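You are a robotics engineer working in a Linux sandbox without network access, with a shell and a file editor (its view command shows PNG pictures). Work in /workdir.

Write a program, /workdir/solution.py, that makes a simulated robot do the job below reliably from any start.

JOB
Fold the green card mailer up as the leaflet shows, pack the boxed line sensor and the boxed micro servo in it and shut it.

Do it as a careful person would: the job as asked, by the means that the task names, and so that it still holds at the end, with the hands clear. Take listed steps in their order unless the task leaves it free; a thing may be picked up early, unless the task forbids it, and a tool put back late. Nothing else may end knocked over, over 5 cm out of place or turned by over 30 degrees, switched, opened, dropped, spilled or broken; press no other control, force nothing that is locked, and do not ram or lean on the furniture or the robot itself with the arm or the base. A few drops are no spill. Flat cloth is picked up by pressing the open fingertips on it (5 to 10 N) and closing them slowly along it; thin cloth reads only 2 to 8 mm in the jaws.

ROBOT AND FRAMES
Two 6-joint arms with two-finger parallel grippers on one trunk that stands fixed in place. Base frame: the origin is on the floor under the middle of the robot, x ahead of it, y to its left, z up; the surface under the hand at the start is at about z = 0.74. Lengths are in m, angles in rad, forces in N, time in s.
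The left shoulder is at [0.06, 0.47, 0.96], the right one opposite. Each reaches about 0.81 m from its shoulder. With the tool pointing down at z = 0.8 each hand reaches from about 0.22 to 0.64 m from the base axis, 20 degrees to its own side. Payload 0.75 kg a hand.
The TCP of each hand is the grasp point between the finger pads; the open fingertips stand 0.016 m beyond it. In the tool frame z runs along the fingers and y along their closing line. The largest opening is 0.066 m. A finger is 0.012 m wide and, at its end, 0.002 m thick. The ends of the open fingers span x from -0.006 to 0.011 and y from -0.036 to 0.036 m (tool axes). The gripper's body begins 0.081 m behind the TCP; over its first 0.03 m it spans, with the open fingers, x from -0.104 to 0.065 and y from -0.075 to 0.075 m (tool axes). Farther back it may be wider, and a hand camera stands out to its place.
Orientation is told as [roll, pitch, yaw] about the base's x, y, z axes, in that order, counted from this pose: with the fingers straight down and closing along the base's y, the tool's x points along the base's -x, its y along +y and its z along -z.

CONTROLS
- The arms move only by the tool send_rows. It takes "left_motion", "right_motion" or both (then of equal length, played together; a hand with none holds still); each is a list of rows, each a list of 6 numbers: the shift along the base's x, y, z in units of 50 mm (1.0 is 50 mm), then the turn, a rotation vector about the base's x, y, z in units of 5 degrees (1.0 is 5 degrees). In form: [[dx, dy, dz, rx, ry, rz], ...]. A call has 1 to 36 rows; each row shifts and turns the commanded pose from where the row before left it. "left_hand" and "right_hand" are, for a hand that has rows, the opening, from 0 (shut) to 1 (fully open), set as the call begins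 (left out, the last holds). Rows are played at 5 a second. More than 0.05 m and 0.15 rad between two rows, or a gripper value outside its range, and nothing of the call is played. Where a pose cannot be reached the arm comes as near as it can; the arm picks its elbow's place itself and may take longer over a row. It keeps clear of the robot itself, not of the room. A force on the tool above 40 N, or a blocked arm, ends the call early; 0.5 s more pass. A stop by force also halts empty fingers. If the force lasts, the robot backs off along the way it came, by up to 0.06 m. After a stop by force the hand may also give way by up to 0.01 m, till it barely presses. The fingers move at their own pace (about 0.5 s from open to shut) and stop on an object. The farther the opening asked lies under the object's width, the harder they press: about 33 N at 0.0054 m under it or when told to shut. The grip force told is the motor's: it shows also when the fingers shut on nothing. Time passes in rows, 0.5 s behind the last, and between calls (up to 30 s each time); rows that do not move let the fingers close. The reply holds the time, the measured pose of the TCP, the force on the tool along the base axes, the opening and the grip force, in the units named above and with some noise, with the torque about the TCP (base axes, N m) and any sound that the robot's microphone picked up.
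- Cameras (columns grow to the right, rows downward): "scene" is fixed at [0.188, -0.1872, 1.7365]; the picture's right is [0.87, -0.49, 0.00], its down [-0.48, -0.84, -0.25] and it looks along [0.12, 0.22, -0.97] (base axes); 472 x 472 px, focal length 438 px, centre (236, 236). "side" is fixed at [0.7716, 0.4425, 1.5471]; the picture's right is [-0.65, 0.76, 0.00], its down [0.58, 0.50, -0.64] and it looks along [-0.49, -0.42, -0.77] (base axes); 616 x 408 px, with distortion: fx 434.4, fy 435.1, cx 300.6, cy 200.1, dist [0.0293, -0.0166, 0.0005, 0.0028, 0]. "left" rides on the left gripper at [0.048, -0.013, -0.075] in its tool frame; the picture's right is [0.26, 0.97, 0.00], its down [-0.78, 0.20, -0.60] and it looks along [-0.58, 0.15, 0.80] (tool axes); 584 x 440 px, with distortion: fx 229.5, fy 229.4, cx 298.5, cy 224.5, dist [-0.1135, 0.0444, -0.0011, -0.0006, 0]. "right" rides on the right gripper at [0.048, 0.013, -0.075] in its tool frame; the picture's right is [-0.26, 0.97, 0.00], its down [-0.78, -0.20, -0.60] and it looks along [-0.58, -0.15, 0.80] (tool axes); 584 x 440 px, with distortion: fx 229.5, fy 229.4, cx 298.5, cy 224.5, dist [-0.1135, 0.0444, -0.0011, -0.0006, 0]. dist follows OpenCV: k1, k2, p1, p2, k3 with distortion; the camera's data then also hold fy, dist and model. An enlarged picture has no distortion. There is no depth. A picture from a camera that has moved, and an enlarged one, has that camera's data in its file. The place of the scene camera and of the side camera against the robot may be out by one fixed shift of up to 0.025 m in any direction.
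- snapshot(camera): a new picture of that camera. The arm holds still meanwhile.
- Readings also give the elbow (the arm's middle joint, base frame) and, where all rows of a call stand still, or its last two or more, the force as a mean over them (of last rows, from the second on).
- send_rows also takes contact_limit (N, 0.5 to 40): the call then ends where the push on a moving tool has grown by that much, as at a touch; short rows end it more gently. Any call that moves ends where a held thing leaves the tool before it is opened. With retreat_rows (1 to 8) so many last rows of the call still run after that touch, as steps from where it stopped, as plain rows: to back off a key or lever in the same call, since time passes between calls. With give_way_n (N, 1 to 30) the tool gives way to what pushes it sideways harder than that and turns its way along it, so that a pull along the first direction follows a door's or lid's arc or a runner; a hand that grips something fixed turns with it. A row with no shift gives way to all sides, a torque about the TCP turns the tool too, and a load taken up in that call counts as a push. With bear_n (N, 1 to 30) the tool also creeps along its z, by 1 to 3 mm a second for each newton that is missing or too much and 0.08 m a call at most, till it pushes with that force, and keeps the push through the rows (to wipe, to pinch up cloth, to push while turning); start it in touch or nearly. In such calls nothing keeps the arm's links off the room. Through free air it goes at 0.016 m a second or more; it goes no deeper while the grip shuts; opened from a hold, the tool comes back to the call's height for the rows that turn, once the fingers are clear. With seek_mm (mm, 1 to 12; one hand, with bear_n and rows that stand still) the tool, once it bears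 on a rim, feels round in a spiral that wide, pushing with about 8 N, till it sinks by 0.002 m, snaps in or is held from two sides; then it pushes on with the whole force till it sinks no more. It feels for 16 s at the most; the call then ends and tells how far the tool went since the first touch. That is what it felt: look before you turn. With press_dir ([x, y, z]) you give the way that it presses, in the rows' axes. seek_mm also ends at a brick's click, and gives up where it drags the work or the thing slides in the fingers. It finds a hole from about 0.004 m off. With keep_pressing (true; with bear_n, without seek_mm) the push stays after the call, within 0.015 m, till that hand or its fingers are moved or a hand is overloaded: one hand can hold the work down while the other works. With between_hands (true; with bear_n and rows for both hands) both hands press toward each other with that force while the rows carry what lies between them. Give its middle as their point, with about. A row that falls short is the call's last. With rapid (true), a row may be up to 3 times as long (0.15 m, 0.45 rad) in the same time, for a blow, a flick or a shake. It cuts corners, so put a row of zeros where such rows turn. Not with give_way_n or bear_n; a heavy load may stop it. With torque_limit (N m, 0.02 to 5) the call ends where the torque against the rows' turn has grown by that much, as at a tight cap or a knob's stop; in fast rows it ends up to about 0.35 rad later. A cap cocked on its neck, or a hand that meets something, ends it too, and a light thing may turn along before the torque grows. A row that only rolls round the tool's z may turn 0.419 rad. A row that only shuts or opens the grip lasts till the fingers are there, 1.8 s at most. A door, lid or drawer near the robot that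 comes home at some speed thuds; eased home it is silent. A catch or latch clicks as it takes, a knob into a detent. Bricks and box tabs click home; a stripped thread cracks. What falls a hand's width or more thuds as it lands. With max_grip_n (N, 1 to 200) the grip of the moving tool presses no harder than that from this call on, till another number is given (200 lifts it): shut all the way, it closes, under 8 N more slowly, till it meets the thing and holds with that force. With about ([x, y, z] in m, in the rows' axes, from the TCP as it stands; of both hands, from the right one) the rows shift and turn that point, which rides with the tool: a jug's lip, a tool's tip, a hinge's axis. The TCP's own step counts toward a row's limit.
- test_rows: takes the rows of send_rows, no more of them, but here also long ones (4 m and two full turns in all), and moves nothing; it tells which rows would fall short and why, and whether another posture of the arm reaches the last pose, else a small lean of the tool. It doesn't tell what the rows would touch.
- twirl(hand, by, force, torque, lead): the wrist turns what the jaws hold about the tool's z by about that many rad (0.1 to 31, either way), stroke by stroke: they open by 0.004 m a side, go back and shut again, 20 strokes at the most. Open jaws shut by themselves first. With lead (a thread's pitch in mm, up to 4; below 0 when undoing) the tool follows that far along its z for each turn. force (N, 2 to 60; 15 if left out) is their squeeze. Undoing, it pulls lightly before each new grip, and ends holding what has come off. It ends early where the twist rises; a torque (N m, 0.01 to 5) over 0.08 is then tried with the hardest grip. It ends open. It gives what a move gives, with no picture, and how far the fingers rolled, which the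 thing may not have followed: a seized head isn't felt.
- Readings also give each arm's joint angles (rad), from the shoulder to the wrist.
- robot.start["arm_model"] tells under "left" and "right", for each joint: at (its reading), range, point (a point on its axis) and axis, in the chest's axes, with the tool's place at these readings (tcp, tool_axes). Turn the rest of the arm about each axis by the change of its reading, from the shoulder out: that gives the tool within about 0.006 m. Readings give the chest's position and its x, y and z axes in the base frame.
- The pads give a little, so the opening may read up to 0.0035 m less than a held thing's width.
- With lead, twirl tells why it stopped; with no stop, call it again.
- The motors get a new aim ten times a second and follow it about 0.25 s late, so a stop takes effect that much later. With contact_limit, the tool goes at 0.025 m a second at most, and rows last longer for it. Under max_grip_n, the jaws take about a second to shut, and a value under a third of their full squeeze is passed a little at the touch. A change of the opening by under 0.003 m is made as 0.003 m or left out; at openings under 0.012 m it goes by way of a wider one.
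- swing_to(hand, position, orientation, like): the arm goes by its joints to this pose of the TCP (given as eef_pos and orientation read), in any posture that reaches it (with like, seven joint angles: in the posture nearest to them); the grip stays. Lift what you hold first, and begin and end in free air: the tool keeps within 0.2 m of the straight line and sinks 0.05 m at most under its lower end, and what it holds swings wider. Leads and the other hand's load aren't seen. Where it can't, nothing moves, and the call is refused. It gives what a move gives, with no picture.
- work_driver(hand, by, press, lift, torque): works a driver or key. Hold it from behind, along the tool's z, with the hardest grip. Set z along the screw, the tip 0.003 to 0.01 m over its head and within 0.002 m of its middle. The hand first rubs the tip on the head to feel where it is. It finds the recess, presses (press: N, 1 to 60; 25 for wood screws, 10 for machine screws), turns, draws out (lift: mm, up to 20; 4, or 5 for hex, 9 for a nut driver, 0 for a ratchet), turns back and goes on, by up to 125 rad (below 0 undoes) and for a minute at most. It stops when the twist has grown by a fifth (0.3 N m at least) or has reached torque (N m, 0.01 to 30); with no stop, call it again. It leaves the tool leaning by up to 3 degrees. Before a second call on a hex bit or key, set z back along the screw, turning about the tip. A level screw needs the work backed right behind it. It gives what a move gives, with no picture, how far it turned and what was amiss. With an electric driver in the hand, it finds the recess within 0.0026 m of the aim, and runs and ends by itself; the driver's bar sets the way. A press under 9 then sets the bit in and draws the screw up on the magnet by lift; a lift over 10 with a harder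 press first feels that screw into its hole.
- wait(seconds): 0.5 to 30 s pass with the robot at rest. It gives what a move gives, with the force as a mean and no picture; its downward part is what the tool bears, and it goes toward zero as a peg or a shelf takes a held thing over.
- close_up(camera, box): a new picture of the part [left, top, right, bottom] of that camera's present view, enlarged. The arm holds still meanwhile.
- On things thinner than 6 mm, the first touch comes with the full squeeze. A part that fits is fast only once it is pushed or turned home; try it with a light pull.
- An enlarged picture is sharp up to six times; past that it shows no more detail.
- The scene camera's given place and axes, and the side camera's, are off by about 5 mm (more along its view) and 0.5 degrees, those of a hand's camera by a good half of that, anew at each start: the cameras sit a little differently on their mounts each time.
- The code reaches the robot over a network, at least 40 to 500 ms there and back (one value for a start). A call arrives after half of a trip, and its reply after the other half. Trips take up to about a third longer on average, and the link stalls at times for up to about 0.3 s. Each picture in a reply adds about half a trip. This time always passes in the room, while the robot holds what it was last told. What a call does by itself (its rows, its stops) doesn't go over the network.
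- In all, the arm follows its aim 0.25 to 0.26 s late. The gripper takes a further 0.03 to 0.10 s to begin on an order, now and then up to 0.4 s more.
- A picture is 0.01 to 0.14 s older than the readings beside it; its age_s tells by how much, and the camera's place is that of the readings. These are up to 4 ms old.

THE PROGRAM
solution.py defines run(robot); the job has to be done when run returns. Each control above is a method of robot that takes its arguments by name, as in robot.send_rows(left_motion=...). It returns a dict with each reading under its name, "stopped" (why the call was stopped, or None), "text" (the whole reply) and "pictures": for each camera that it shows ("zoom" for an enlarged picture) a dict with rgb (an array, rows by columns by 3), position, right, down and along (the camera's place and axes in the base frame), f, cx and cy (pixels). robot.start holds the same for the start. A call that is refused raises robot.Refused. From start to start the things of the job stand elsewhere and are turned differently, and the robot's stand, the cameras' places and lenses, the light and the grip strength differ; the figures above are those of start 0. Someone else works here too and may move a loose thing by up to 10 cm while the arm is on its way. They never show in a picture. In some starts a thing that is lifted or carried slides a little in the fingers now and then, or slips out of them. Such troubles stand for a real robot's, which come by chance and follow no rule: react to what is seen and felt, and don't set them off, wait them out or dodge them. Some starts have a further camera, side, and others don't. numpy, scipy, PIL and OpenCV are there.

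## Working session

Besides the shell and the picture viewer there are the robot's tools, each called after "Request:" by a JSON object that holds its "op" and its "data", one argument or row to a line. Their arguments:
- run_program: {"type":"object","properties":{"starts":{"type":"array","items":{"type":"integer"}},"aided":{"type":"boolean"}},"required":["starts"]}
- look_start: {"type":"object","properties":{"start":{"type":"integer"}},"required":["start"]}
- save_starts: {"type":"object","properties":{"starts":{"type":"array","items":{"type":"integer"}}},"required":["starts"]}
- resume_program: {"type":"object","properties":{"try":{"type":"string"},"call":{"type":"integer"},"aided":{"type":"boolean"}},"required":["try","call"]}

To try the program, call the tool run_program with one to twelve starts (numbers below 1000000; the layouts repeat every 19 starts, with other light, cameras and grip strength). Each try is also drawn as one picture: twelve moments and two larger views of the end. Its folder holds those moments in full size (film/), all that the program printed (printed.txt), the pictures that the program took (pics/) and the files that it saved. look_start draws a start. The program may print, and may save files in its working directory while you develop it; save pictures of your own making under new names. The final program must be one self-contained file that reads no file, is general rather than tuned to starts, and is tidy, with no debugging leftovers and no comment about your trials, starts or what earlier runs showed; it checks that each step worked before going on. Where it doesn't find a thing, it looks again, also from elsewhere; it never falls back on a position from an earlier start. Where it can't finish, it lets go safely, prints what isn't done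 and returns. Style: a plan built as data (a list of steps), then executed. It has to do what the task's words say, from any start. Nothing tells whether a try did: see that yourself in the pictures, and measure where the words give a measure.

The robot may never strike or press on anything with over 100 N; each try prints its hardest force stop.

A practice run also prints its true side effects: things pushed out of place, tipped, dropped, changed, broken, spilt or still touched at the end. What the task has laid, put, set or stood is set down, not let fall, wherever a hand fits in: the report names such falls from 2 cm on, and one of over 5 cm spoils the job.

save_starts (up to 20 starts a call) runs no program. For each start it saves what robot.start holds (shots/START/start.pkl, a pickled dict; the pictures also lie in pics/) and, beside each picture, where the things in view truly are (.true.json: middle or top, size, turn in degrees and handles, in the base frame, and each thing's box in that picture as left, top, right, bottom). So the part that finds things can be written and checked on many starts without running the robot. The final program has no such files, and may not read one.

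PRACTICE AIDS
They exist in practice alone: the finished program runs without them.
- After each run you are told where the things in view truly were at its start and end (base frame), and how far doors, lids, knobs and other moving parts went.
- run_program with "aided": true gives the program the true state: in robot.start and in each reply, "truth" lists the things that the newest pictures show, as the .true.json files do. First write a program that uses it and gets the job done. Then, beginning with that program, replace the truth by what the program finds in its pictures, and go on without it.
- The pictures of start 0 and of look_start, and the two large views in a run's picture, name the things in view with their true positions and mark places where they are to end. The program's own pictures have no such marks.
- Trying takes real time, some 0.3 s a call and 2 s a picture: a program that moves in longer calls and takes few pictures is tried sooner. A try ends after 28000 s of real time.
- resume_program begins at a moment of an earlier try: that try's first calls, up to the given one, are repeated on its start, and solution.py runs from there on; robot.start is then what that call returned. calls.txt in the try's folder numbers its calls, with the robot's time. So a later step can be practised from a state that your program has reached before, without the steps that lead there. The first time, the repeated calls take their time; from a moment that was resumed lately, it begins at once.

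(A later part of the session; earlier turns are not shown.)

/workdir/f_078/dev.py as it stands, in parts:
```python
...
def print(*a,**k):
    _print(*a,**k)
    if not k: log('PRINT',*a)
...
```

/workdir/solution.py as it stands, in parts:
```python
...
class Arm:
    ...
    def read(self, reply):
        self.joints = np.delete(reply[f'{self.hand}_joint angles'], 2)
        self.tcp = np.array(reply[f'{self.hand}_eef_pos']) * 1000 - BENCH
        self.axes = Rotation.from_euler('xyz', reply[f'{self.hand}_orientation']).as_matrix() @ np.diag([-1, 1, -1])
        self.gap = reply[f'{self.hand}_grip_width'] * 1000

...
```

View /tmp/last.png

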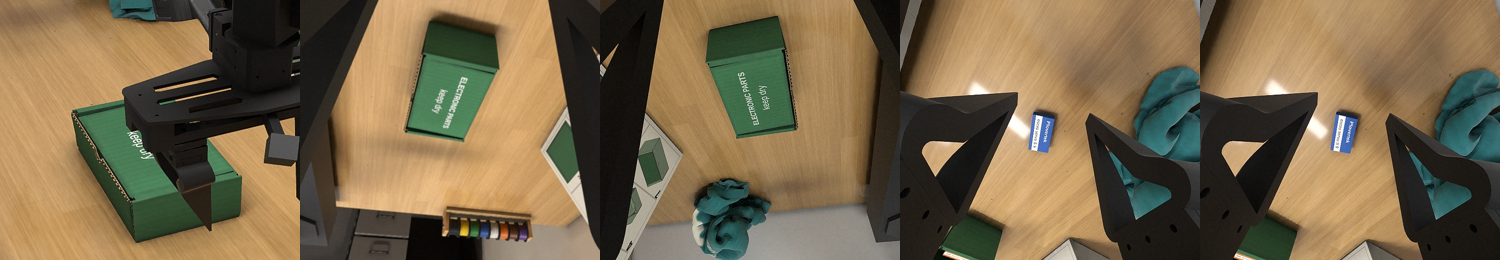

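```bash
cd /workdir && cmp solution.py solution_078.py && echo same && python3 -c "import ast;ast.parse(open('solution.py').read());print('parses')" && wc -l solution.py && grep -nE "open\(|truth|imwrite|pickle|np\.load|\.save\(" solution.py | head
```

```text
same
parses
1822 solution.py
```

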